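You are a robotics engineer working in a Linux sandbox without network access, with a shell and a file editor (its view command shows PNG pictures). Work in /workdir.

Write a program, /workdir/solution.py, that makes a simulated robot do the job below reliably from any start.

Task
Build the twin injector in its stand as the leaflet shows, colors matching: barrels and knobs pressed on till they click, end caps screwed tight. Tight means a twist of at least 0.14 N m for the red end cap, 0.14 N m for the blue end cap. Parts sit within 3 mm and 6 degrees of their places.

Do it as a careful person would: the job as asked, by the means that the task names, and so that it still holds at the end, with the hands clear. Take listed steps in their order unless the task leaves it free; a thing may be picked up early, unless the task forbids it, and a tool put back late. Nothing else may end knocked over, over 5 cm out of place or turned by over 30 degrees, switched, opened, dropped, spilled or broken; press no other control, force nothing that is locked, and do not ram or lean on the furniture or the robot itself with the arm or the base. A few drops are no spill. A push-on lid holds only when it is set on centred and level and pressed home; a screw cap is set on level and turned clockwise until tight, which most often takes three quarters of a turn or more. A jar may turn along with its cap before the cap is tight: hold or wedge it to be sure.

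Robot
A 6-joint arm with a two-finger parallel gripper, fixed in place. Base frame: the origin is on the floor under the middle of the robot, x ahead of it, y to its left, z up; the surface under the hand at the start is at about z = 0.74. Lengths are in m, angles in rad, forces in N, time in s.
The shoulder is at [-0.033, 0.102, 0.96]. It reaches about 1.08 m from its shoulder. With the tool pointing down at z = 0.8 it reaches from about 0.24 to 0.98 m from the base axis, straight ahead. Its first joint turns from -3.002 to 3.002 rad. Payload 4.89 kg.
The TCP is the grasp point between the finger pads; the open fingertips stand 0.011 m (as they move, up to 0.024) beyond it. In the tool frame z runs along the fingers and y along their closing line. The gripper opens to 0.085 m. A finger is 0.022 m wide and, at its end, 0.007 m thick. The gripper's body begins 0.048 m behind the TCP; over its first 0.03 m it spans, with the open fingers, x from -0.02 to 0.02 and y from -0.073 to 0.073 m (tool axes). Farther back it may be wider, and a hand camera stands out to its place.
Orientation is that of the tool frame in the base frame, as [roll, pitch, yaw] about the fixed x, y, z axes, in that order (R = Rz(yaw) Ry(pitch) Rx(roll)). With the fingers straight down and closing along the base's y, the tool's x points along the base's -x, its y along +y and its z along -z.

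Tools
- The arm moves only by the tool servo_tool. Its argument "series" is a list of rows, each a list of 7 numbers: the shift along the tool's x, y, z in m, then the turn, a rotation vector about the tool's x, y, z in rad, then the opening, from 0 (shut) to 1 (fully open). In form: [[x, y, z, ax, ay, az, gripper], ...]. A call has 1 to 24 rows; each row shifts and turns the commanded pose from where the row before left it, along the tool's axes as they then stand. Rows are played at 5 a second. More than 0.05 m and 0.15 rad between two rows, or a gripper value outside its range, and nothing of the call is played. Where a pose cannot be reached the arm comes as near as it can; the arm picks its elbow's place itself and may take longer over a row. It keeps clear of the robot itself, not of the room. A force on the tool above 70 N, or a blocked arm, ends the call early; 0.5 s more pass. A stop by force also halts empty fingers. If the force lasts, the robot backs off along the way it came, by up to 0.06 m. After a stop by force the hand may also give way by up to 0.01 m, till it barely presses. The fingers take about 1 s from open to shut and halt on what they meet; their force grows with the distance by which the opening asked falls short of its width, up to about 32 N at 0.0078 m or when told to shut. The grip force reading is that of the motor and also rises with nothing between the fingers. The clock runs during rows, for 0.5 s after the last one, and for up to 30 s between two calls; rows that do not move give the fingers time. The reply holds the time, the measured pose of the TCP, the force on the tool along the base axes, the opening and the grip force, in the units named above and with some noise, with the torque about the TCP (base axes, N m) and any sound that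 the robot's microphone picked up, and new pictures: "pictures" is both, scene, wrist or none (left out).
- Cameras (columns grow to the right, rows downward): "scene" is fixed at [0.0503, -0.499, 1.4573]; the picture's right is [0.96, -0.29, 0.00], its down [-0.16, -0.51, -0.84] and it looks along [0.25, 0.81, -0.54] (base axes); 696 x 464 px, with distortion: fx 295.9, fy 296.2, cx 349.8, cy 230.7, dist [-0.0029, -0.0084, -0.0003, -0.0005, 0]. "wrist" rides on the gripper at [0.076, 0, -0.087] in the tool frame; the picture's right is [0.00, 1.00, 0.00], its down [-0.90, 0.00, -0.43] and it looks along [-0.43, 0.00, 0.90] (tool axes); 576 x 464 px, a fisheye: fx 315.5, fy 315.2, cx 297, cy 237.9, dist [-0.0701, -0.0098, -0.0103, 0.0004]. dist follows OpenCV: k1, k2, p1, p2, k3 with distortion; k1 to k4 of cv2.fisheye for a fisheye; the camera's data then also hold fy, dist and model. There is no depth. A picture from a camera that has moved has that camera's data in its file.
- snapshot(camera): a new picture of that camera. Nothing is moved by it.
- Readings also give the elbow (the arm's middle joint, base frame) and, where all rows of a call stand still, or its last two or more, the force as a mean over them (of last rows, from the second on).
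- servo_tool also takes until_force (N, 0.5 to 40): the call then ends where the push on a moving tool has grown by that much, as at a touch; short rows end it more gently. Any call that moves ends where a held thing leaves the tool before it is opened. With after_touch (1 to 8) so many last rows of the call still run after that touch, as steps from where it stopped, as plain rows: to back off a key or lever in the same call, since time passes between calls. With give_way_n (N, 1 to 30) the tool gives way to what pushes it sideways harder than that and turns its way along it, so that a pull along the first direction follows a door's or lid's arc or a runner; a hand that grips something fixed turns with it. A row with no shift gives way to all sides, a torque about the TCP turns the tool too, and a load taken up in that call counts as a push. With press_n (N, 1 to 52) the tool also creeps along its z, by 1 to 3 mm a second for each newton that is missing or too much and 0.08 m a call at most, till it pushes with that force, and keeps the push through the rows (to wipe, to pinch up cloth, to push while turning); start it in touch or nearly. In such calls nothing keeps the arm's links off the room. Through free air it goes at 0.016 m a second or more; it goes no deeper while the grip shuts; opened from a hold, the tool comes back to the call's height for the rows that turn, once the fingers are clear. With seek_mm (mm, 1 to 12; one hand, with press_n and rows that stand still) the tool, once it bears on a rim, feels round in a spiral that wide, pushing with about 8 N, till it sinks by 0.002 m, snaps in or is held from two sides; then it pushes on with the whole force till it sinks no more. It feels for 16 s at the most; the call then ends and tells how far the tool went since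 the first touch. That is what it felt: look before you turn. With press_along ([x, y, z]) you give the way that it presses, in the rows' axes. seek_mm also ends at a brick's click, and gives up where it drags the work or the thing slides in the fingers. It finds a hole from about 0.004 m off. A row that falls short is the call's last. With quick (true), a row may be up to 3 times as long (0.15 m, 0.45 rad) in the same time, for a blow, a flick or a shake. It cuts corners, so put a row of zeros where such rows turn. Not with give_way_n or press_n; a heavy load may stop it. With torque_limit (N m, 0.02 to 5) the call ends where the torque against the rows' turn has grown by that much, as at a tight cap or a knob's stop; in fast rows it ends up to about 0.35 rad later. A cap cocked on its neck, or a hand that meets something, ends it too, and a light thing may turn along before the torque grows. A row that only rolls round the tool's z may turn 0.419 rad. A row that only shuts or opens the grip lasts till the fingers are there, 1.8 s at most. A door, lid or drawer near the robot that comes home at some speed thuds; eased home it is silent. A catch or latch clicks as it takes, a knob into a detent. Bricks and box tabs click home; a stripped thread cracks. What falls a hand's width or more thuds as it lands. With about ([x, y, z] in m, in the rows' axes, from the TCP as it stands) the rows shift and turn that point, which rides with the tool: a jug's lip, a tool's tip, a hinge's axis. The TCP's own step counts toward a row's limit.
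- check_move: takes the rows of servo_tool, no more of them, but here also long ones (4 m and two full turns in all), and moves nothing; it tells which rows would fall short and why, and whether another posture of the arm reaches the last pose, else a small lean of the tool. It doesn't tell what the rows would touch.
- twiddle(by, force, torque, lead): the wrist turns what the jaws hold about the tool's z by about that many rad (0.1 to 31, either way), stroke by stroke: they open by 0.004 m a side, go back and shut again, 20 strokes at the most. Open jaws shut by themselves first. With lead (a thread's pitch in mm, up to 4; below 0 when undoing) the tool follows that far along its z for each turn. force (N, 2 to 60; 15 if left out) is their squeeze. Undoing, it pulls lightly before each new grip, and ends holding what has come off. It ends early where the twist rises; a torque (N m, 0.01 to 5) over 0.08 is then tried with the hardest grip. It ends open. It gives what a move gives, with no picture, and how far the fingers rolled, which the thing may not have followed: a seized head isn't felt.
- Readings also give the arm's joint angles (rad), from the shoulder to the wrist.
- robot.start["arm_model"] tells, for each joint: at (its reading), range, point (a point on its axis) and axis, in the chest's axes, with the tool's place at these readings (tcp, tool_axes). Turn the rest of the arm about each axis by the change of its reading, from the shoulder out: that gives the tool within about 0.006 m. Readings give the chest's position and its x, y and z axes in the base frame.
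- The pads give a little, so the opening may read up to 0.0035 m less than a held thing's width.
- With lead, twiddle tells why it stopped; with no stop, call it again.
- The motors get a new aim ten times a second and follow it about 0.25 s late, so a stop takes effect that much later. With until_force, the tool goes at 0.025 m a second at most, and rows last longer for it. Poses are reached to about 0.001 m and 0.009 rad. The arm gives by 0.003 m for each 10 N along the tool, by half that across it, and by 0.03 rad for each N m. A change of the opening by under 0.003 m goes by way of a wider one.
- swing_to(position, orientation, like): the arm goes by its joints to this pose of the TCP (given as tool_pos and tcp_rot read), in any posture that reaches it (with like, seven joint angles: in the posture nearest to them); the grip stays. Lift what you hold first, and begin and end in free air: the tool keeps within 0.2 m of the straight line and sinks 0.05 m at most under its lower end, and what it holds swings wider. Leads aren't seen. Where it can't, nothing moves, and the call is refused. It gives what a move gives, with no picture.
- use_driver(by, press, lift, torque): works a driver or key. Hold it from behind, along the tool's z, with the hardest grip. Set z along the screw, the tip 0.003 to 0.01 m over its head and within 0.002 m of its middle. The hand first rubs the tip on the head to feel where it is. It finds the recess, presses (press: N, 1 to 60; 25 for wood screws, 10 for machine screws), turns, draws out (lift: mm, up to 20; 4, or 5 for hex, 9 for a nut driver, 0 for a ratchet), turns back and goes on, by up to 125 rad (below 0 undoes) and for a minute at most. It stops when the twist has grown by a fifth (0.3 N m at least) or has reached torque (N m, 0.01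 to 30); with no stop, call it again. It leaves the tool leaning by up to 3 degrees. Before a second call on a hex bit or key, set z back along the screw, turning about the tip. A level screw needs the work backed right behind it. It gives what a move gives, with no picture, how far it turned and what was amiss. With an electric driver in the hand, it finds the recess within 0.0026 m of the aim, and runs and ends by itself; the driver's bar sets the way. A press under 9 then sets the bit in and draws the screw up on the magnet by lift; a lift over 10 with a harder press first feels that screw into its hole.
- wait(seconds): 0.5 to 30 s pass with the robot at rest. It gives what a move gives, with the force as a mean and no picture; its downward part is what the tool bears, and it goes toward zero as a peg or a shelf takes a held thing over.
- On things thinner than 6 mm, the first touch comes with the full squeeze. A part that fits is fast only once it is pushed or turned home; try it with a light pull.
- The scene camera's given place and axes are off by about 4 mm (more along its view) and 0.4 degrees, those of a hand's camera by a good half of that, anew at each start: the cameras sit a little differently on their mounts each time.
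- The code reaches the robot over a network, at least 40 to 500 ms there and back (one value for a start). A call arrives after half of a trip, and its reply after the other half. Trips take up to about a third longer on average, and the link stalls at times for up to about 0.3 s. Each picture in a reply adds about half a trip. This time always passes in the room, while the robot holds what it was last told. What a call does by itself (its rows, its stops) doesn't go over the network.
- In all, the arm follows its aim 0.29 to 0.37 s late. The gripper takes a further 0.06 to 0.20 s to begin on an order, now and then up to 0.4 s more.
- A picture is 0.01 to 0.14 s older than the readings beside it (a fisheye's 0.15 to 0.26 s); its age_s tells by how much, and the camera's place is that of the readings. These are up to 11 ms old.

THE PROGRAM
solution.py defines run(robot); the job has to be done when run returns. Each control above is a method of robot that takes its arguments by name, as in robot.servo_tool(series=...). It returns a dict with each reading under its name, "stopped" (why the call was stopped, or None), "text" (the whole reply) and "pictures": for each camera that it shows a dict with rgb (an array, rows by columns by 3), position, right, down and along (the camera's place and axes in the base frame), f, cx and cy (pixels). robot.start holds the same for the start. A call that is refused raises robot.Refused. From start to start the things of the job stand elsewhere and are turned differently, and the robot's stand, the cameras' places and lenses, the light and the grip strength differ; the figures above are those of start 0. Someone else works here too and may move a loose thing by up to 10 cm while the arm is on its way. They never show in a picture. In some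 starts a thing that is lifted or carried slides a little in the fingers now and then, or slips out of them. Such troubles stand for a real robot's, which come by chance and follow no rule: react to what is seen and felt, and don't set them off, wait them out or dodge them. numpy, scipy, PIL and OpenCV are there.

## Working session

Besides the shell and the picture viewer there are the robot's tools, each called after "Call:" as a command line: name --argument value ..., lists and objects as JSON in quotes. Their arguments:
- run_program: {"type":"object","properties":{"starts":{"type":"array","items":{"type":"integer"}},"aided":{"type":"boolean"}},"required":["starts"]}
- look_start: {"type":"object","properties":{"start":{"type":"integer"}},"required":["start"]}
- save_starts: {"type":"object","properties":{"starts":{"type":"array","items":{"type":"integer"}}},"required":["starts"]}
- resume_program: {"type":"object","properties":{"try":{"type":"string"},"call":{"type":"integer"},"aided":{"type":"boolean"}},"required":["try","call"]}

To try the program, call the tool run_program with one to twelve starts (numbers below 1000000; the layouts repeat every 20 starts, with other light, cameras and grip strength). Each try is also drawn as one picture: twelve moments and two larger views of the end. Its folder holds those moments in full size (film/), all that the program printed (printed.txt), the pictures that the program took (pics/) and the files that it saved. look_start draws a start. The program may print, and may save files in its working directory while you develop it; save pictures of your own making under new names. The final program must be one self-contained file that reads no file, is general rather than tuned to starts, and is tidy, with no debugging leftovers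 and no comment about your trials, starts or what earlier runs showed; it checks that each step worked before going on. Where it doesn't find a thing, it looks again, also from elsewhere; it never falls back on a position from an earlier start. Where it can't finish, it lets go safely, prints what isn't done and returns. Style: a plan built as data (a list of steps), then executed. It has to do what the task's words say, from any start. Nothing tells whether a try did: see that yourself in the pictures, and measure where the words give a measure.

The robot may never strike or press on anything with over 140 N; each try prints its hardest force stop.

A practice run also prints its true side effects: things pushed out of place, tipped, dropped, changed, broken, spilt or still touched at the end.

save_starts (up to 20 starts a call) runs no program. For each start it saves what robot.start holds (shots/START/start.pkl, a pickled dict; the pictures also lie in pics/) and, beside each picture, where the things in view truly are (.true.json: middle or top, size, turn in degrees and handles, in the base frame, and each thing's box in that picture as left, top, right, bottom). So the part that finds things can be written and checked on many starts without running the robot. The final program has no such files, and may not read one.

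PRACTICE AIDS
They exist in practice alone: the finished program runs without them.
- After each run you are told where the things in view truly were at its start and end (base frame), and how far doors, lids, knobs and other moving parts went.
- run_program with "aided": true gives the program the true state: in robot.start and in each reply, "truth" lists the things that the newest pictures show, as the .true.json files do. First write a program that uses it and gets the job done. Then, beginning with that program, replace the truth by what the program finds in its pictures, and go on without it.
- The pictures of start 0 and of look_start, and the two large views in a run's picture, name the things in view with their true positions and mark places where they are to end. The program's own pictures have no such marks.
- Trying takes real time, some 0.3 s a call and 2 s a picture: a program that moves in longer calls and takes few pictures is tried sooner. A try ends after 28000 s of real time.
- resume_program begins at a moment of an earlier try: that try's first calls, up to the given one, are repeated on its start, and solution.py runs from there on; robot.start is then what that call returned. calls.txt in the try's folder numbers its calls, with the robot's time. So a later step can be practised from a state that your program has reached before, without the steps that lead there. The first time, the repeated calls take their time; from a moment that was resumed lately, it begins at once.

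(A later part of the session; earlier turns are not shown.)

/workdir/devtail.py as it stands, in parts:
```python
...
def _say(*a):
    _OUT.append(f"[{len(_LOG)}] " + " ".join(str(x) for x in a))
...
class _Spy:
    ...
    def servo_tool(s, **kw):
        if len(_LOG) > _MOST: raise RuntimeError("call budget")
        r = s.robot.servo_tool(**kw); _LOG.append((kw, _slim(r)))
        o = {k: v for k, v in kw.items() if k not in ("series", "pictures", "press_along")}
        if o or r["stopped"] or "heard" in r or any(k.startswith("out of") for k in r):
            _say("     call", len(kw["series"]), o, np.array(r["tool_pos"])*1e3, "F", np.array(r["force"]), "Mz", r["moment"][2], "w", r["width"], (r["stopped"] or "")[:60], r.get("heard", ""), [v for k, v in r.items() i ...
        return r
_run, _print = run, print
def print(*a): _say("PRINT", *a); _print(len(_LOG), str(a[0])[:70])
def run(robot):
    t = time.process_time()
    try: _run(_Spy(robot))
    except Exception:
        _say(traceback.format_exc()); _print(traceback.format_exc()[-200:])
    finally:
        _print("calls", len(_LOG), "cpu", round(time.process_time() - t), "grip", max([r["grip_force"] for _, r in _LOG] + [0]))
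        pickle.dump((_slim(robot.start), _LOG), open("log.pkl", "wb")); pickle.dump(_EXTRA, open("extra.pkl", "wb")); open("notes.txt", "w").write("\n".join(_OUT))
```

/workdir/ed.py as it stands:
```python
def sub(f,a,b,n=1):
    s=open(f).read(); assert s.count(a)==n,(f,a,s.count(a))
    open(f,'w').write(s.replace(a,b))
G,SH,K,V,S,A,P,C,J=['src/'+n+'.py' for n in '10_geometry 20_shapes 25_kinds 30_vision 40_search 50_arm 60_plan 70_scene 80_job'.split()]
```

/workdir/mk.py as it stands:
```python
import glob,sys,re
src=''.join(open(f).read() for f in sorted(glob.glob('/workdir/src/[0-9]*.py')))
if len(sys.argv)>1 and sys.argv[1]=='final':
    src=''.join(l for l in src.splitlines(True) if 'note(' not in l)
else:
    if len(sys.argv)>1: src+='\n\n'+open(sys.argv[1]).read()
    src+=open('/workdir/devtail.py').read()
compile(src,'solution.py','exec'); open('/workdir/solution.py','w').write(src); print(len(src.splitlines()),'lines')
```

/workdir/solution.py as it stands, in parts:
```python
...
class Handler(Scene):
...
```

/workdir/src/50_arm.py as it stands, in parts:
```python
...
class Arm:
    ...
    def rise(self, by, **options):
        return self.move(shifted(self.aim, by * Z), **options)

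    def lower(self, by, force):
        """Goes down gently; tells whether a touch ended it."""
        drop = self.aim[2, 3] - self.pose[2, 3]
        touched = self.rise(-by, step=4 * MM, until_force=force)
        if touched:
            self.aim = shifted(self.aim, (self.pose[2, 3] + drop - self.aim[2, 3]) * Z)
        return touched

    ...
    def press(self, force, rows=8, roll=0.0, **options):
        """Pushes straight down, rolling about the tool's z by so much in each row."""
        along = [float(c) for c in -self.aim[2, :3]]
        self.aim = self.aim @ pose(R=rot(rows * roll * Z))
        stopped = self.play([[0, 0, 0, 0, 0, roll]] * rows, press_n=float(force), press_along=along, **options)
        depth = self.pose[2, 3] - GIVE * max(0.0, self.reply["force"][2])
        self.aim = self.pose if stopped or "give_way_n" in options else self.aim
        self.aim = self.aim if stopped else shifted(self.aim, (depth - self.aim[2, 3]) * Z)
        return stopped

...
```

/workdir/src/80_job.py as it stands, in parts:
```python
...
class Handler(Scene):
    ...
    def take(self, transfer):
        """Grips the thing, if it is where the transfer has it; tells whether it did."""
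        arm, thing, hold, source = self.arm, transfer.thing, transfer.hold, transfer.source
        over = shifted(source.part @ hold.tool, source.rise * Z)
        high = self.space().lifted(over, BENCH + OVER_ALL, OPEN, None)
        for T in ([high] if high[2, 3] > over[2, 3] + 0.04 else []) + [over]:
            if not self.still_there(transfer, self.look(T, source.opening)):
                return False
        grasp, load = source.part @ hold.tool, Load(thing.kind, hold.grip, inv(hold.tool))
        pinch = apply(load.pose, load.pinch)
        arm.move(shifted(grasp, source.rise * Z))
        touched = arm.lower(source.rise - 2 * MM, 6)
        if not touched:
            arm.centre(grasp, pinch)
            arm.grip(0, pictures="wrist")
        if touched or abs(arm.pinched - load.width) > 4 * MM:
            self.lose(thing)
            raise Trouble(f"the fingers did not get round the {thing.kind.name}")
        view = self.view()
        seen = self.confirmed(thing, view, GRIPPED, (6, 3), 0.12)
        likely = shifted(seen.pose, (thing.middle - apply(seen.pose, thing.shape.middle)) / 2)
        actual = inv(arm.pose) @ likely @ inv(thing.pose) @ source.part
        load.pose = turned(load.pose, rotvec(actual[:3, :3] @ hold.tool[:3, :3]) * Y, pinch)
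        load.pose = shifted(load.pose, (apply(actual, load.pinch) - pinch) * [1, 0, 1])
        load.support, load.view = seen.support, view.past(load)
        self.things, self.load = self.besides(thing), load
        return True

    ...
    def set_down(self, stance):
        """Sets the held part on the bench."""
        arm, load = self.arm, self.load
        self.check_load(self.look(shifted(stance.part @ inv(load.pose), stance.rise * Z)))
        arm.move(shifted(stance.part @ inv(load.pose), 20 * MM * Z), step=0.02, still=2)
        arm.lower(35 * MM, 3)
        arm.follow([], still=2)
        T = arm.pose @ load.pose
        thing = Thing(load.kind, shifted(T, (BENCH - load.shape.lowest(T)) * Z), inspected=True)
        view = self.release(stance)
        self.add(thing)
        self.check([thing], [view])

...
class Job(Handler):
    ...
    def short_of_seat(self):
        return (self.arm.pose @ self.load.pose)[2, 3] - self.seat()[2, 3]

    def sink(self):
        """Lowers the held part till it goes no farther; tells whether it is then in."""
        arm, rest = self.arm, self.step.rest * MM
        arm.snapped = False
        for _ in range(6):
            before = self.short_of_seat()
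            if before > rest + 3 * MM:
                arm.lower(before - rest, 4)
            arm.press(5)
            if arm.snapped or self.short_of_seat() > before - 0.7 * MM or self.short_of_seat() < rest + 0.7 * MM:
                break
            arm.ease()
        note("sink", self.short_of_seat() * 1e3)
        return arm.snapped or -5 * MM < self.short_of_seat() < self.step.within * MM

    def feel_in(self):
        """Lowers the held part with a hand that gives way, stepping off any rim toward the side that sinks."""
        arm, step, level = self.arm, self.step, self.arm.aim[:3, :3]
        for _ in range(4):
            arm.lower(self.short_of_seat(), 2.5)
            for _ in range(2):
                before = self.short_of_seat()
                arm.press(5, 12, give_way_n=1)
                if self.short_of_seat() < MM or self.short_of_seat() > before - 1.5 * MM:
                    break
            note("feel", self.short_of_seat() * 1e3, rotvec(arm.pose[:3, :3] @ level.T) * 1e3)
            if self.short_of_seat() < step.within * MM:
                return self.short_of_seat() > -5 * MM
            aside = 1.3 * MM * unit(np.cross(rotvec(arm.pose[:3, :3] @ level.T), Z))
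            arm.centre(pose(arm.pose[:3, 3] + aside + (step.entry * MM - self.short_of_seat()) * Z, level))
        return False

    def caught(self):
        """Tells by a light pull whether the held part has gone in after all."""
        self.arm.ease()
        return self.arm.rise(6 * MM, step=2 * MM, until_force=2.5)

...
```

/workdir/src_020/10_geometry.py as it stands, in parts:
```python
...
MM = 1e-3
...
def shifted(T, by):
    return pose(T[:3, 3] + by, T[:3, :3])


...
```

```bash
cd /workdir; python3 - <<'E'
from ed import *
sub(A,'''        self.aim = self.pose if stopped or "give_way_n" in options else self.aim
        self.aim = self.aim if stopped else shifted(self.aim, (depth - self.aim[2, 3]) * Z)
''','''        kept = self.pose if "give_way_n" in options else self.aim
        self.aim = self.pose if stopped else shifted(kept, (depth - kept[2, 3]) * Z)
''')
sub(A,'''    def lower(self, by, force):
        """Goes down gently; tells whether a touch ended it."""''','''    def creep(self, by, force):
        """Goes up or down gently; tells whether a touch ended it."""''')
sub(A,"touched = self.rise(-by, step=4 * MM, until_force=force)","touched = self.rise(by, step=4 * MM, until_force=force)")
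sub(J,"arm.lower(source.rise - 2 * MM, 6)","arm.creep(2 * MM - source.rise, 6)")
sub(J,"arm.lower(35 * MM, 3)","arm.creep(-35 * MM, 3)")
sub(J,"arm.lower(before - rest, 4)","arm.creep(rest - before, 4)")
sub(J,"arm.lower(self.short_of_seat(), 2.5)","arm.creep(-self.short_of_seat(), 2.5)")
sub(J,"self.arm.rise(6 * MM, step=2 * MM, until_force=2.5)","self.arm.creep(8 * MM, 2.5)")
E
grep -n "lower(" src/*.py; for s in 1 5 9; do grep -h "found knob\|transfer knob" runs/020_start$s/notes.txt | cut -c1-120; done; python3 mk.py
```

```text
[15] found knob [761.7 -26.9 740. ] t0.0 y-0.0
[15] found knob [ 866.8 -142.   740. ] t0.0 y-0.0
[430] == transfer knob final (0, 0, 10.5) h0.0 c0.3 from [ 867.4 -142.3  767.4] t180.0 y159.8 to [662.8 112.  988.4] t18
[456] found knob [663.1 112.3 961.5] t0.0 y-179.6
[456] == transfer knob final (0, 0, 10.5) h0.0 c0.3 from [762.8 -26.8 767.4] t180.0 y170.3 to [591.  111.4 988.4] t180.0
[472] found knob [762.3 -26.3 740. ] t0.0 y0.1
[472] == transfer knob final (0, 0, 10.5) h0.0 c0.3 from [762.3 -26.3 767.4] t180.0 y170.1 to [592.4 111.3 988.4] t180.0
[491] found knob [590.9 111.4 962.3] t0.0 y-179.6
[14] found knob [681.   90.2 740. ] t0.0 y0.0
[14] found knob [988.   54.  753.4] t90.0 y177.1
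[258] found knob [1001.5   53.8  740. ] t0.0 y-0.0
[258] == transfer knob final (0, 0, 10.5) h0.3 c1.5 from [999.3  53.8 767.3] t172.5 y180.0 to [579.1  35.9 988.3] t172.5
[278] found knob [581.3  35.6 962.9] t0.0 y145.4
[278] == transfer knob final (0, 0, 10.5) h1.1 c1.9 from [686.6  90.4 770.2] t165.0 y-180.0 to [526.1  72.7 991.2] t165.
[298] found knob [523.1  75.9 962.9] t0.0 y145.7
[14] found knob [880.5 -86.9 740. ] t0.0 y-0.0
[14] found knob [ 931.7 -162.3  750.8] t91.2 y9.0
[303] found knob [ 942.5 -160.7  740. ] t0.0 y-0.5
[303] == transfer knob final (0, 0, 10.5) h0.0 c0.4 from [ 942.5 -160.7  767.4] t180.0 y159.5 to [755.1  40.4 988.4] t18
[321] found knob [755.2  40.3 962. ] t0.0 y109.5
[321] == transfer knob final (0, 0, 10.5) h0.0 c0.4 from [881.4 -86.7 767.4] t180.0 y160.5 to [731.2 108.2 988.4] t180.0
[337] found knob [881.1 -86.7 740. ] t0.0 y-0.1
[337] == transfer knob final (0, 0, 10.5) h0.0 c0.4 from [881.1 -86.7 767.4] t180.0 y159.9 to [731.2 107.6 988.4] t180.0
[357] found knob [731.5 108.7 962.8] t0.0 y109.5
1949 lines
```

Call:
run_program --starts '[2,3,4,6,7,10,11,12,15,16,18,19]' --aided true

```text
start 2: the program ran to its end; ended at 808 s after 369 calls; force stops 0; side effects: none; picture: runs/022_start2/film.png
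truly, at the start (base frame, m): injector stand middle [0.755, 0.086, 0.766], turned -49.0 degrees; blending block middle [0.695, 0.257, 0.764], turned -46.0 degrees; plunger middle [0.912, 0.168, 0.817], turned 108.0 degrees; plunger middle [0.954, 0.008, 0.817], turned 162.0 degrees; gold yoke middle [0.625, 0.067, 0.746], turned 133.0 degrees; red barrel middle [0.853, 0.209, 0.799], turned -107.0 degrees; red end cap middle [0.922, -0.083, 0.749], turned -141.0 degrees; push-on knob middle [0.814, -0.087, 0.752], turned 98.0 degrees; blue barrel middle [0.455, 0.162, 0.799], turned -81.0 degrees; blue end cap middle [1.044, -0.185, 0.749], turned -31.0 degrees; push-on knob middle [0.977, 0.193, 0.752], turned 53.0 degrees; barrel board middle [0.502, 0.318, 0.751], turned -45.0 degrees
truly, at the end (base frame, m): injector stand middle [0.755, 0.086, 0.766], turned -49.0 degrees; blending block middle [0.755, 0.086, 0.784], turned -49.0 degrees; plunger middle [0.732, 0.112, 0.892], turned 79.0 degrees; plunger middle [0.779, 0.059, 0.891], turned 132.0 degrees; gold yoke middle [0.756, 0.086, 0.955], turned 131.0 degrees; red barrel middle [0.732, 0.113, 0.854], turned -145.0 degrees; red end cap middle [0.732, 0.112, 0.91], turned -161.0 degrees; push-on knob middle [0.733, 0.112, 0.973], turned 69.0 degrees; blue barrel middle [0.779, 0.059, 0.853], turned -129.0 degrees; blue end cap middle [0.779, 0.059, 0.91], turned -60.0 degrees; push-on knob middle [0.779, 0.059, 0.973], turned -8.0 degrees
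335 knob on the blue side: the knob is not as it was seen
369 The injector is built.
calls 369 cpu 121 grip 42.4

start 3: the program ran to its end; ended at 841 s after 354 calls; force stops 0; side effects: none; picture: runs/022_start3/film.png
truly, at the start (base frame, m): injector stand middle [0.599, 0.222, 0.766], turned -130.0 degrees; blending block middle [0.431, 0.584, 0.765], turned 78.0 degrees; plunger middle [0.638, 0.062, 0.817], turned -62.0 degrees; plunger middle [0.721, -0.152, 0.817], turned -18.0 degrees; gold yoke middle [0.777, -0.042, 0.746], turned 82.0 degrees; red barrel middle [0.732, 0.084, 0.799], turned -108.0 degrees; red end cap middle [0.525, 0.046, 0.749], turned 145.0 degrees; push-on knob middle [0.887, -0.161, 0.752], turned -12.0 degrees; blue barrel middle [0.486, 0.292, 0.799], turned 46.0 degrees; blue end cap middle [0.874, 0.087, 0.749], turned -20.0 degrees; push-on knob middle [0.849, 0.024, 0.752], turned -144.0 degrees
truly, at the end (base frame, m): injector stand middle [0.599, 0.222, 0.766], turned -130.0 degrees; blending block middle [0.6, 0.222, 0.784], turned -130.0 degrees; plunger middle [0.577, 0.194, 0.892], turned -18.0 degrees; gold yoke middle [0.6, 0.222, 0.955], turned -130.0 degrees; red barrel middle [0.623, 0.25, 0.854], turned -117.0 degrees; red end cap middle [0.623, 0.25, 0.91], turned 137.0 degrees; push-on knob middle [0.623, 0.25, 0.973], turned 57.0 degrees; blue barrel middle [0.577, 0.195, 0.854], turned 16.0 degrees; blue end cap middle [0.577, 0.195, 0.91], turned -61.0 degrees; push-on knob middle [0.577, 0.194, 0.973], turned -85.0 degrees; leaflet middle [0.837, 0.404, 0.873], turned -52.0 degrees; barrel board middle [0.411, 0.418, 0.751], turned -46.0 degrees
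354 The injector is built.
calls 354 cpu 98 grip 35.5

start 4: the program ran to its end; ended at 767 s after 330 calls; force stops 0; side effects: none; picture: runs/022_start4/film.png
truly, at the start (base frame, m): injector stand middle [0.658, 0.195, 0.766], turned -52.0 degrees; blending block middle [0.592, 0.367, 0.762], turned 122.0 degrees; plunger middle [0.653, 0.345, 0.817], turned 35.0 degrees; plunger middle [0.741, 0.287, 0.817], turned 175.0 degrees; gold yoke middle [0.872, 0.209, 0.746], turned -72.0 degrees; red barrel middle [0.752, 0.074, 0.799], turned -168.0 degrees; red end cap middle [0.52, 0.144, 0.749], turned -32.0 degrees; push-on knob middle [1.047, -0.05, 0.752], turned 26.0 degrees; blue barrel middle [0.515, 0.578, 0.799], turned 113.0 degrees; blue end cap middle [0.673, -0.01, 0.749], turned -64.0 degrees; push-on knob middle [0.882, 0.075, 0.752], turned 26.0 degrees
truly, at the end (base frame, m): injector stand middle [0.658, 0.195, 0.766], turned -52.0 degrees; blending block middle [0.658, 0.195, 0.784], turned -52.0 degrees; plunger middle [0.636, 0.223, 0.891], turned -9.0 degrees; gold yoke middle [0.659, 0.194, 0.955], turned -53.0 degrees; red barrel middle [0.636, 0.223, 0.853], turned -175.0 degrees; red end cap middle [0.636, 0.223, 0.91], turned -44.0 degrees; push-on knob middle [0.68, 0.165, 0.973], turned -17.0 degrees; blue barrel middle [0.68, 0.166, 0.854], turned 24.0 degrees; blue end cap middle [0.681, 0.166, 0.91], turned -69.0 degrees; push-on knob middle [0.636, 0.223, 0.973], turned -26.0 degrees; leaflet middle [0.91, 0.396, 0.873], turned -42.0 degrees; barrel board middle [0.455, 0.318, 0.751], turned -55.0 degrees
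330 The injector is built.
calls 330 cpu 126 grip 24.4

start 6: the program ran to its end; ended at 897 s after 342 calls; force stops 0; side effects: none; picture: runs/022_start6/film.png
truly, at the start (base frame, m): injector stand middle [0.868, 0.026, 0.766], turned -125.0 degrees; blending block middle [0.755, 0.136, 0.764], turned -131.0 degrees; plunger middle [0.662, -0.079, 0.817], turned -62.0 degrees; plunger middle [0.699, -0.14, 0.817], turned -22.0 degrees; gold yoke middle [0.586, -0.192, 0.746], turned 117.0 degrees; red barrel middle [0.796, 0.232, 0.799], turned -50.0 degrees; red end cap middle [0.63, -0.007, 0.749], turned 101.0 degrees; push-on knob middle [0.73, -0.019, 0.752], turned 148.0 degrees; blue barrel middle [0.839, 0.303, 0.799], turned 63.0 degrees; blue end cap middle [0.778, -0.214, 0.749], turned 1.0 degrees; push-on knob middle [0.898, -0.12, 0.752], turned -81.0 degrees
truly, at the end (base frame, m): injector stand middle [0.868, 0.026, 0.766], turned -125.0 degrees; blending block middle [0.868, 0.026, 0.784], turned -125.0 degrees; plunger middle [0.847, -0.004, 0.892], turned -81.0 degrees; plunger middle [0.888, 0.056, 0.891], turned -28.0 degrees; gold yoke middle [0.868, 0.026, 0.955], turned -124.0 degrees; red barrel middle [0.888, 0.055, 0.853], turned -98.0 degrees; red end cap middle [0.888, 0.055, 0.91], turned 83.0 degrees; push-on knob middle [0.888, 0.056, 0.973], turned -147.0 degrees; blue barrel middle [0.847, -0.004, 0.854], turned 54.0 degrees; blue end cap middle [0.847, -0.004, 0.91], turned 2.0 degrees; push-on knob middle [0.847, -0.004, 0.973], turned -5.0 degrees; leaflet middle [1.0, -0.248, 0.873], turned -135.0 degrees; barrel board middle [0.99, 0.24, 0.751], turned -135.0 degrees
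342 The injector is built.
calls 342 cpu 109 grip 28.6

start 7: the program ran to its end; ended at 736 s after 339 calls; force stops 0; side effects: none; picture: runs/022_start7/film.png
truly, at the start (base frame, m): injector stand middle [0.604, 0.393, 0.766], turned -141.0 degrees; blending block middle [0.361, 0.46, 0.766], turned -45.0 degrees; plunger middle [0.673, 0.144, 0.817], turned -8.0 degrees; plunger middle [0.824, -0.091, 0.817], turned -161.0 degrees; gold yoke middle [0.898, -0.013, 0.746], turned 42.0 degrees; red barrel middle [0.302, 0.677, 0.759], turned -132.0 degrees; red end cap middle [0.804, 0.308, 0.749], turned 21.0 degrees; push-on knob middle [0.623, 0.228, 0.752], turned 91.0 degrees; blue barrel middle [0.271, 0.412, 0.799], turned -146.0 degrees; blue end cap middle [0.767, 0.113, 0.749], turned 24.0 degrees; push-on knob middle [0.836, 0.24, 0.752], turned 99.0 degrees
truly, at the end (base frame, m): injector stand middle [0.604, 0.393, 0.766], turned -141.0 degrees; blending block middle [0.604, 0.392, 0.784], turned -141.0 degrees; plunger middle [0.632, 0.415, 0.891], turned -6.0 degrees; plunger middle [0.575, 0.369, 0.892], turned -142.0 degrees; gold yoke middle [0.604, 0.392, 0.955], turned 39.0 degrees; red barrel middle [0.632, 0.415, 0.853], turned 140.0 degrees; red end cap middle [0.632, 0.415, 0.91], turned 34.0 degrees; push-on knob middle [0.632, 0.415, 0.973], turned 119.0 degrees; blue barrel middle [0.576, 0.37, 0.854], turned 163.0 degrees; blue end cap middle [0.576, 0.369, 0.91], turned 23.0 degrees; push-on knob middle [0.575, 0.369, 0.973], turned 128.0 degrees; barrel board middle [0.396, 0.495, 0.751], turned -45.0 degrees; leaflet middle [0.788, 0.594, 0.873], turned -49.0 degrees
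339 The injector is built.
calls 339 cpu 99 grip 36.7

start 10: the program ran to its end; ended at 770 s after 318 calls; force stops 0; side effects: none; picture: runs/022_start10/film.png
truly, at the start (base frame, m): injector stand middle [0.621, 0.195, 0.766], turned -142.0 degrees; blending block middle [0.696, 0.347, 0.764], turned -75.0 degrees; plunger middle [0.763, 0.278, 0.817], turned -147.0 degrees; plunger middle [0.724, 0.044, 0.817], turned -166.0 degrees; gold yoke middle [0.954, -0.172, 0.746], turned 152.0 degrees; red barrel middle [0.496, 0.131, 0.799], turned -178.0 degrees; red end cap middle [0.858, -0.039, 0.749], turned -11.0 degrees; push-on knob middle [0.819, -0.089, 0.752], turned 45.0 degrees; blue barrel middle [0.352, 0.292, 0.799], turned -136.0 degrees; blue end cap middle [0.988, -0.087, 0.749], turned -163.0 degrees; push-on knob middle [0.716, -0.033, 0.752], turned -87.0 degrees; barrel board middle [0.467, 0.354, 0.751], turned -45.0 degrees
truly, at the end (base frame, m): injector stand middle [0.621, 0.195, 0.766], turned -142.0 degrees; blending block middle [0.621, 0.195, 0.784], turned -142.0 degrees; plunger middle [0.65, 0.216, 0.892], turned -180.0 degrees; plunger middle [0.593, 0.172, 0.892], turned -179.0 degrees; gold yoke middle [0.621, 0.194, 0.955], turned -142.0 degrees; red barrel middle [0.65, 0.217, 0.854], turned 159.0 degrees; red end cap middle [0.65, 0.217, 0.91], turned -43.0 degrees; push-on knob middle [0.65, 0.216, 0.973], turned 104.0 degrees; blue barrel middle [0.593, 0.172, 0.854], turned 173.0 degrees; blue end cap middle [0.593, 0.172, 0.91], turned -175.0 degrees; push-on knob middle [0.593, 0.172, 0.973], turned -38.0 degrees; barrel board middle [0.467, 0.354, 0.751], turned -45.0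 degrees
318 The injector is built.
calls 318 cpu 90 grip 27.8

start 11: the program ran to its end; ended at 715 s after 313 calls; force stops 0; side effects: none; picture: runs/022_start11/film.png
truly, at the start (base frame, m): injector stand middle [0.649, 0.225, 0.766], turned -55.0 degrees; blending block middle [0.44, 0.102, 0.764], turned 156.0 degrees; plunger middle [0.613, -0.147, 0.817], turned -67.0 degrees; plunger middle [0.842, -0.199, 0.817], turned -123.0 degrees; gold yoke middle [0.716, -0.028, 0.746], turned -167.0 degrees; red barrel middle [0.514, 0.359, 0.799], turned 30.0 degrees; red end cap middle [0.607, -0.018, 0.749], turned -130.0 degrees; push-on knob middle [0.63, 0.06, 0.752], turned -67.0 degrees; blue barrel middle [0.483, 0.196, 0.799], turned 130.0 degrees; blue end cap middle [0.848, -0.031, 0.749], turned 44.0 degrees; push-on knob middle [0.745, 0.13, 0.752], turned -135.0 degrees
truly, at the end (base frame, m): injector stand middle [0.649, 0.225, 0.766], turned -55.0 degrees; blending block middle [0.649, 0.225, 0.784], turned -55.0 degrees; plunger middle [0.629, 0.255, 0.892], turned -52.0 degrees; plunger middle [0.67, 0.196, 0.892], turned -127.0 degrees; gold yoke middle [0.649, 0.226, 0.955], turned 125.0 degrees; red barrel middle [0.629, 0.255, 0.854], turned -5.0 degrees; red end cap middle [0.629, 0.255, 0.91], turned -133.0 degrees; push-on knob middle [0.629, 0.255, 0.973], turned -111.0 degrees; blue barrel middle [0.67, 0.196, 0.854], turned 65.0 degrees; blue end cap middle [0.67, 0.196, 0.91], turned 30.0 degrees; push-on knob middle [0.67, 0.196, 0.973], turned 170.0 degrees; leaflet middle [0.74, 0.406, 0.873], turned -46.0 degrees; barrel board middle [0.361, 0.318, 0.751], turned -45.0 degrees
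313 The injector is built.
calls 313 cpu 96 grip 42.4

start 12: the program ran to its end; ended at 739 s after 346 calls; force stops 0; side effects: none; picture: runs/022_start12/film.png
truly, at the start (base frame, m): injector stand middle [0.772, 0.248, 0.766], turned 11.0 degrees; blending block middle [0.598, 0.571, 0.765], turned 93.0 degrees; plunger middle [0.959, 0.061, 0.817], turned -6.0 degrees; plunger middle [0.828, 0.062, 0.817], turned -86.0 degrees; gold yoke middle [0.902, 0.164, 0.746], turned 36.0 degrees; red barrel middle [0.585, 0.124, 0.799], turned -41.0 degrees; red end cap middle [0.679, 0.075, 0.749], turned -48.0 degrees; push-on knob middle [0.987, 0.15, 0.752], turned 76.0 degrees; blue barrel middle [0.42, 0.28, 0.799], turned 19.0 degrees; blue end cap middle [0.914, -0.002, 0.749], turned 151.0 degrees; push-on knob middle [0.986, -0.061, 0.752], turned -102.0 degrees; barrel board middle [0.597, 0.43, 0.751], turned -14.0 degrees
truly, at the end (base frame, m): injector stand middle [0.772, 0.248, 0.766], turned 11.0 degrees; blending block middle [0.772, 0.247, 0.784], turned 11.0 degrees; plunger middle [0.807, 0.254, 0.892], turned -21.0 degrees; plunger middle [0.736, 0.24, 0.891], turned -90.0 degrees; gold yoke middle [0.771, 0.247, 0.955], turned 11.0 degrees; red barrel middle [0.736, 0.24, 0.854], turned -56.0 degrees; red end cap middle [0.736, 0.24, 0.91], turned -72.0 degrees; push-on knob middle [0.807, 0.254, 0.973], turned 77.0 degrees; blue barrel middle [0.807, 0.254, 0.854], turned -15.0 degrees; blue end cap middle [0.807, 0.254, 0.91], turned 148.0 degrees; push-on knob middle [0.736, 0.24, 0.973], turned -81.0 degrees; leaflet middle [0.932, 0.482, 0.873], turned -45.0 degrees; barrel board middle [0.597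, 0.43, 0.751], turned -14.0 degrees
144 red cap: the red cap is not as it was seen
346 The injector is built.
calls 346 cpu 102 grip 34.6

start 15: the program ran to its end; ended at 752 s after 329 calls; force stops 0; side effects: none; picture: runs/022_start15/film.png
truly, at the start (base frame, m): injector stand middle [0.612, 0.11, 0.766], turned -170.0 degrees; blending block middle [0.736, 0.269, 0.764], turned 141.0 degrees; plunger middle [0.774, 0.048, 0.817], turned -99.0 degrees; plunger middle [0.829, 0.218, 0.817], turned -78.0 degrees; gold yoke middle [0.87, -0.068, 0.746], turned -51.0 degrees; red barrel middle [0.603, 0.411, 0.799], turned -60.0 degrees; red end cap middle [0.996, -0.113, 0.749], turned -5.0 degrees; push-on knob middle [0.729, -0.09, 0.752], turned -72.0 degrees; blue barrel middle [0.484, 0.487, 0.759], turned 134.0 degrees; blue end cap middle [0.969, 0.186, 0.749], turned -125.0 degrees; push-on knob middle [0.646, -0.05, 0.752], turned 64.0 degrees; barrel board middle [0.393, 0.325, 0.751], turned -45.0 degrees
truly, at the end (base frame, m): injector stand middle [0.612, 0.11, 0.766], turned -170.0 degrees; blending block middle [0.613, 0.11, 0.784], turned -170.0 degrees; plunger middle [0.649, 0.116, 0.891], turned -109.0 degrees; plunger middle [0.577, 0.103, 0.892], turned -115.0 degrees; gold yoke middle [0.613, 0.109, 0.955], turned 10.0 degrees; red barrel middle [0.648, 0.116, 0.853], turned -112.0 degrees; red end cap middle [0.648, 0.116, 0.91], turned -6.0 degrees; push-on knob middle [0.649, 0.116, 0.973], turned -42.0 degrees; blue barrel middle [0.577, 0.103, 0.854], turned 152.0 degrees; blue end cap middle [0.577, 0.103, 0.91], turned -160.0 degrees; push-on knob middle [0.577, 0.103, 0.973], turned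 94.0 degrees; barrel board middle [0.393, 0.325, 0.751], turned -45.0 degrees
329 The injector is built.
calls 329 cpu 98 grip 22.5

start 16: the program ran to its end; ended at 811 s after 358 calls; force stops 0; side effects: none; picture: runs/022_start16/film.png
truly, at the start (base frame, m): injector stand middle [0.713, 0.327, 0.766], turned 131.0 degrees; blending block middle [0.481, 0.652, 0.765], turned -176.0 degrees; plunger middle [0.667, 0.169, 0.817], turned -29.0 degrees; plunger middle [0.803, -0.061, 0.817], turned 27.0 degrees; gold yoke middle [0.619, 0.052, 0.746], turned 77.0 degrees; red barrel middle [0.531, 0.322, 0.799], turned -115.0 degrees; red end cap middle [0.576, 0.234, 0.749], turned -63.0 degrees; push-on knob middle [0.762, -0.029, 0.752], turned -132.0 degrees; blue barrel middle [0.362, 0.33, 0.799], turned -111.0 degrees; blue end cap middle [0.835, 0.128, 0.749], turned 127.0 degrees; push-on knob middle [0.75, 0.104, 0.752], turned -73.0 degrees
truly, at the end (base frame, m): injector stand middle [0.713, 0.327, 0.766], turned 131.0 degrees; blending block middle [0.713, 0.328, 0.784], turned 131.0 degrees; plunger middle [0.69, 0.356, 0.892], turned 28.0 degrees; gold yoke middle [0.713, 0.329, 0.955], turned -49.0 degrees; red barrel middle [0.737, 0.3, 0.853], turned 168.0 degrees; red end cap middle [0.737, 0.3, 0.91], turned -140.0 degrees; push-on knob middle [0.736, 0.301, 0.973], turned -170.0 degrees; blue barrel middle [0.69, 0.355, 0.854], turned 170.0 degrees; blue end cap middle [0.69, 0.355, 0.91], turned 118.0 degrees; push-on knob middle [0.69, 0.356, 0.973], turned -123.0 degrees; leaflet middle [0.852, 0.525, 0.873], turned -42.0 degrees
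358 The injector is built.
calls 358 cpu 105 grip 37.6

start 18: the program ran to its end; ended at 845 s after 342 calls; force stops 0; side effects: none; picture: runs/022_start18/film.png
truly, at the start (base frame, m): injector stand middle [0.766, 0.224, 0.766], turned -128.0 degrees; blending block middle [0.46, 0.326, 0.764], turned -126.0 degrees; plunger middle [0.699, 0.001, 0.817], turned 87.0 degrees; plunger middle [0.596, 0.267, 0.817], turned -12.0 degrees; gold yoke middle [0.788, -0.037, 0.746], turned 25.0 degrees; red barrel middle [0.646, 0.32, 0.799], turned 24.0 degrees; red end cap middle [0.895, 0.058, 0.749], turned -59.0 degrees; push-on knob middle [0.64, 0.157, 0.752], turned 74.0 degrees; blue barrel middle [0.504, 0.224, 0.799], turned 123.0 degrees; blue end cap middle [0.586, 0.423, 0.749], turned -114.0 degrees; push-on knob middle [0.62, 0.076, 0.752], turned -70.0 degrees
truly, at the end (base frame, m): injector stand middle [0.766, 0.224, 0.766], turned -128.0 degrees; blending block middle [0.766, 0.224, 0.784], turned -129.0 degrees; gold yoke middle [0.765, 0.224, 0.955], turned 51.0 degrees; red barrel middle [0.788, 0.252, 0.854], turned -4.0 degrees; red end cap middle [0.788, 0.252, 0.91], turned -75.0 degrees; push-on knob middle [0.743, 0.196, 0.973], turned 115.0 degrees; blue barrel middle [0.744, 0.196, 0.854], turned 105.0 degrees; blue end cap middle [0.744, 0.196, 0.91], turned -172.0 degrees; push-on knob middle [0.789, 0.253, 0.973], turned -8.0 degrees; leaflet middle [0.942, 0.477, 0.873], turned -40.0 degrees
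132 red cap: the red cap is not as it was seen
342 The injector is built.
calls 342 cpu 94 grip 44.6

start 19: the program ran to its end; ended at 859 s after 350 calls; force stops 0; side effects: none; picture: runs/022_start19/film.png
truly, at the start (base frame, m): injector stand middle [0.714, 0.096, 0.766], turned 20.0 degrees; blending block middle [0.549, 0.165, 0.764], turned -96.0 degrees; plunger middle [0.627, -0.028, 0.817], turned -6.0 degrees; plunger middle [0.887, 0.038, 0.817], turned -123.0 degrees; gold yoke middle [0.81, -0.052, 0.746], turned -178.0 degrees; red barrel middle [0.585, 0.534, 0.799], turned 135.0 degrees; red end cap middle [0.892, -0.271, 0.749], turned -117.0 degrees; push-on knob middle [0.567, 0.049, 0.752], turned -176.0 degrees; blue barrel middle [0.641, 0.256, 0.799], turned 130.0 degrees; blue end cap middle [0.949, -0.004, 0.749], turned 7.0 degrees; push-on knob middle [0.742, -0.124, 0.752], turned -64.0 degrees; barrel board middle [0.467, 0.354, 0.751], turned -45.0 degrees
truly, at the end (base frame, m): injector stand middle [0.714, 0.096, 0.766], turned 20.0 degrees; blending block middle [0.714, 0.096, 0.784], turned 19.0 degrees; plunger middle [0.748, 0.108, 0.892], turned -17.0 degrees; plunger middle [0.68, 0.084, 0.891], turned -144.0 degrees; gold yoke middle [0.714, 0.096, 0.955], turned -160.0 degrees; red barrel middle [0.68, 0.084, 0.854], turned 70.0 degrees; red end cap middle [0.68, 0.084, 0.91], turned -118.0 degrees; push-on knob middle [0.68, 0.084, 0.973], turned -146.0 degrees; blue barrel middle [0.748, 0.108, 0.854], turned 94.0 degrees; blue end cap middle [0.748, 0.108, 0.91], turned -13.0 degrees; push-on knob middle [0.748, 0.108, 0.973], turned -25.0 degrees; leaflet middle [0.931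, 0.276, 0.873], turned -39.0 degrees
43 red barrel: the part has left the fingers
52 red barrel: the red barrel is not as it was seen
350 The injector is built.
calls 350 cpu 114 grip 37.4
```

```bash
cd /workdir; cp -r src src_022; cp solution.py solution_022.py; grep -h -o "snap\|pop\|thud\|crack[a-z]*\|click[a-z]*" runs/022_*/notes.txt | sort | uniq -c; grep -h "feel" runs/022_*/notes.txt | cut -c1-60 | tr '\n' ';'; echo; grep -h twists runs/022_*/notes.txt | cut -d' ' -f3- | tr '\n' ';' | cut -c1-900; python3 - <<'E'
from ed import *
sub('devtail.py',"        r = s.robot.servo_tool(**kw); _LOG","        r = _inject(s.robot, kw) if '_inject' in globals() else s.robot.servo_tool(**kw)\n        _LOG")
E
cat > ex/drop.py <<'E'
_MOST = 1100
_ST = {"due": None, "now": 0.0, "w": 0.085, "count": {}, "rng": None}
_ODDS = {"block": 0.45, "barrel": 0.3, "plunger": 0.3, "cap": 0.45, "yoke": 0.45, "knob": 0.4}
_take = Handler.take
def _take2(self, transfer):
    _ST["due"] = None
    if _ST["rng"] is None: _ST["rng"] = np.random.default_rng(int(self.arm.robot.start["pictures"]["wrist"]["rgb"].sum()) + _SEED)
    ok = _take(self, transfer)
    n = _ST["count"][self.step] = _ST["count"].get(self.step, 0) + ok
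    if ok and n == 1 and _ST["rng"].random() < _ODDS[self.step.part.split()[-1]]:
        _ST["due"] = _ST["now"] + _ST["rng"].uniform(2.5, 11)
    return ok
Handler.take = _take2
def _inject(robot, kw):
    rows = kw["series"]
    plain = not any(k in kw for k in ("until_force", "press_n")) and rows[0][6] == 0
    if not plain: _ST["due"] = None
    if _ST["due"] is not None and _ST["now"] + 0.2 * len(rows) + 0.5 > _ST["due"]:
        k = int(np.clip((_ST["due"] - _ST["now"]) / 0.2, 0, len(rows)))
        _ST["due"] = None
        if k: robot.servo_tool(series=rows[:k])
        robot.servo_tool(series=[[0] * 6 + [min(1.0, (_ST["w"] + 0.006) / 0.085)]] * 4)
        r = robot.servo_tool(series=[[0] * 7] * 2)
        _say("DROP at", np.array(r["tool_pos"]) * 1e3)
    else:
        r = robot.servo_tool(**kw)
    _ST["now"], _ST["w"] = r["time_s"], r["width"]
    return r
_SEED = 1
E
python3 mk.py ex/drop.py
```

```text
     48 snap
[32] feel -0.3 [-2.2 -3.   1.5];[31] feel -0.0 [-0.5 -1.1 -5.5];[34] feel -0.24 [1.3 1.8 0.3];[31] feel -0.0 [ 1.  -1.9  1.2];[38] feel 0.39 [-0.4 -7.8  9. ];[32] feel -0.1 [ 0.9 -5.3 -5.1];[33] feel 0.1 [ 2.5 -2.3  1.3];[34] feel 0.1 [-3.9  1.4  0.9];[35] feel 0.64 [-2.3  2.7  1.2];[52] feel 1.52 [ 0.4 -1.1  0.2];[33] feel 0.2 [-2.9 -2.4 -2.9];[37] feel -0.2 [ 3.2 -6.4  2.2];
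13 [0.2 0.3 0.2 0.2];13 [0.2 0.2 0.2 0.2];13 [0.2 0.2 0.2 0.2];13 [0.2 0.1 0.2 0.2];13 [0.2 0.2 0.2 0.2];13 [0.2 0.2 0.2 0.2];13 [0.2 0.2 0.2 0.2];13 [0.2 0.2 0.2 0.2];13 [0.1 0.2 0.2 0.2];16 [0.2 0.3 0.2 0.3];13 [0.2 0.2 0.2 0.3];13 [0.2 0.3 0.2 0.2];13 [0.2 0.2 0.2 0.3];13 [0.2 0.2 0.2 0.3];13 [0.2 0.2 0.2 0.3];13 [0.2 0.2 0.2 0.2];13 [0.2 0.2 0.2 0.2];13 [0.2 0.2 0.2 0.2];13 [0.2 0.2 0.3 0.2];13 [0.2 0.2 0.2 0.2];13 [0.1 0.2 0.2 0.2];13 [0.2 0.2 0.2 0.2];13 [0.1 0.2 0.2 0.2];13 [0.2 0.2 0.2 0.2];13 [0.2 0.2 0.2 0.2];
1981 lines
```

```bash
cd /workdir; python3 - <<'E'
from ed import *
sub('devtail.py','''def print(*a): _say("PRINT", *a); _print(len(_LOG), str(a[0])[:70])''','''_SAID = []
def print(*a): _say("PRINT", *a); _SAID.append(str(a[0]))''')
sub('devtail.py','''        _print("calls", len(_LOG)''','''        _print(len(_SAID) - 1, "troubles,", sum("DROP" in l for l in _OUT), "drops;", *[s[:50] for s in _SAID[-2:] if s[:4] in ("Givi", "The ")], "calls", len(_LOG)''')
E
python3 mk.py ex/drop.py
```

```text
1982 lines
```

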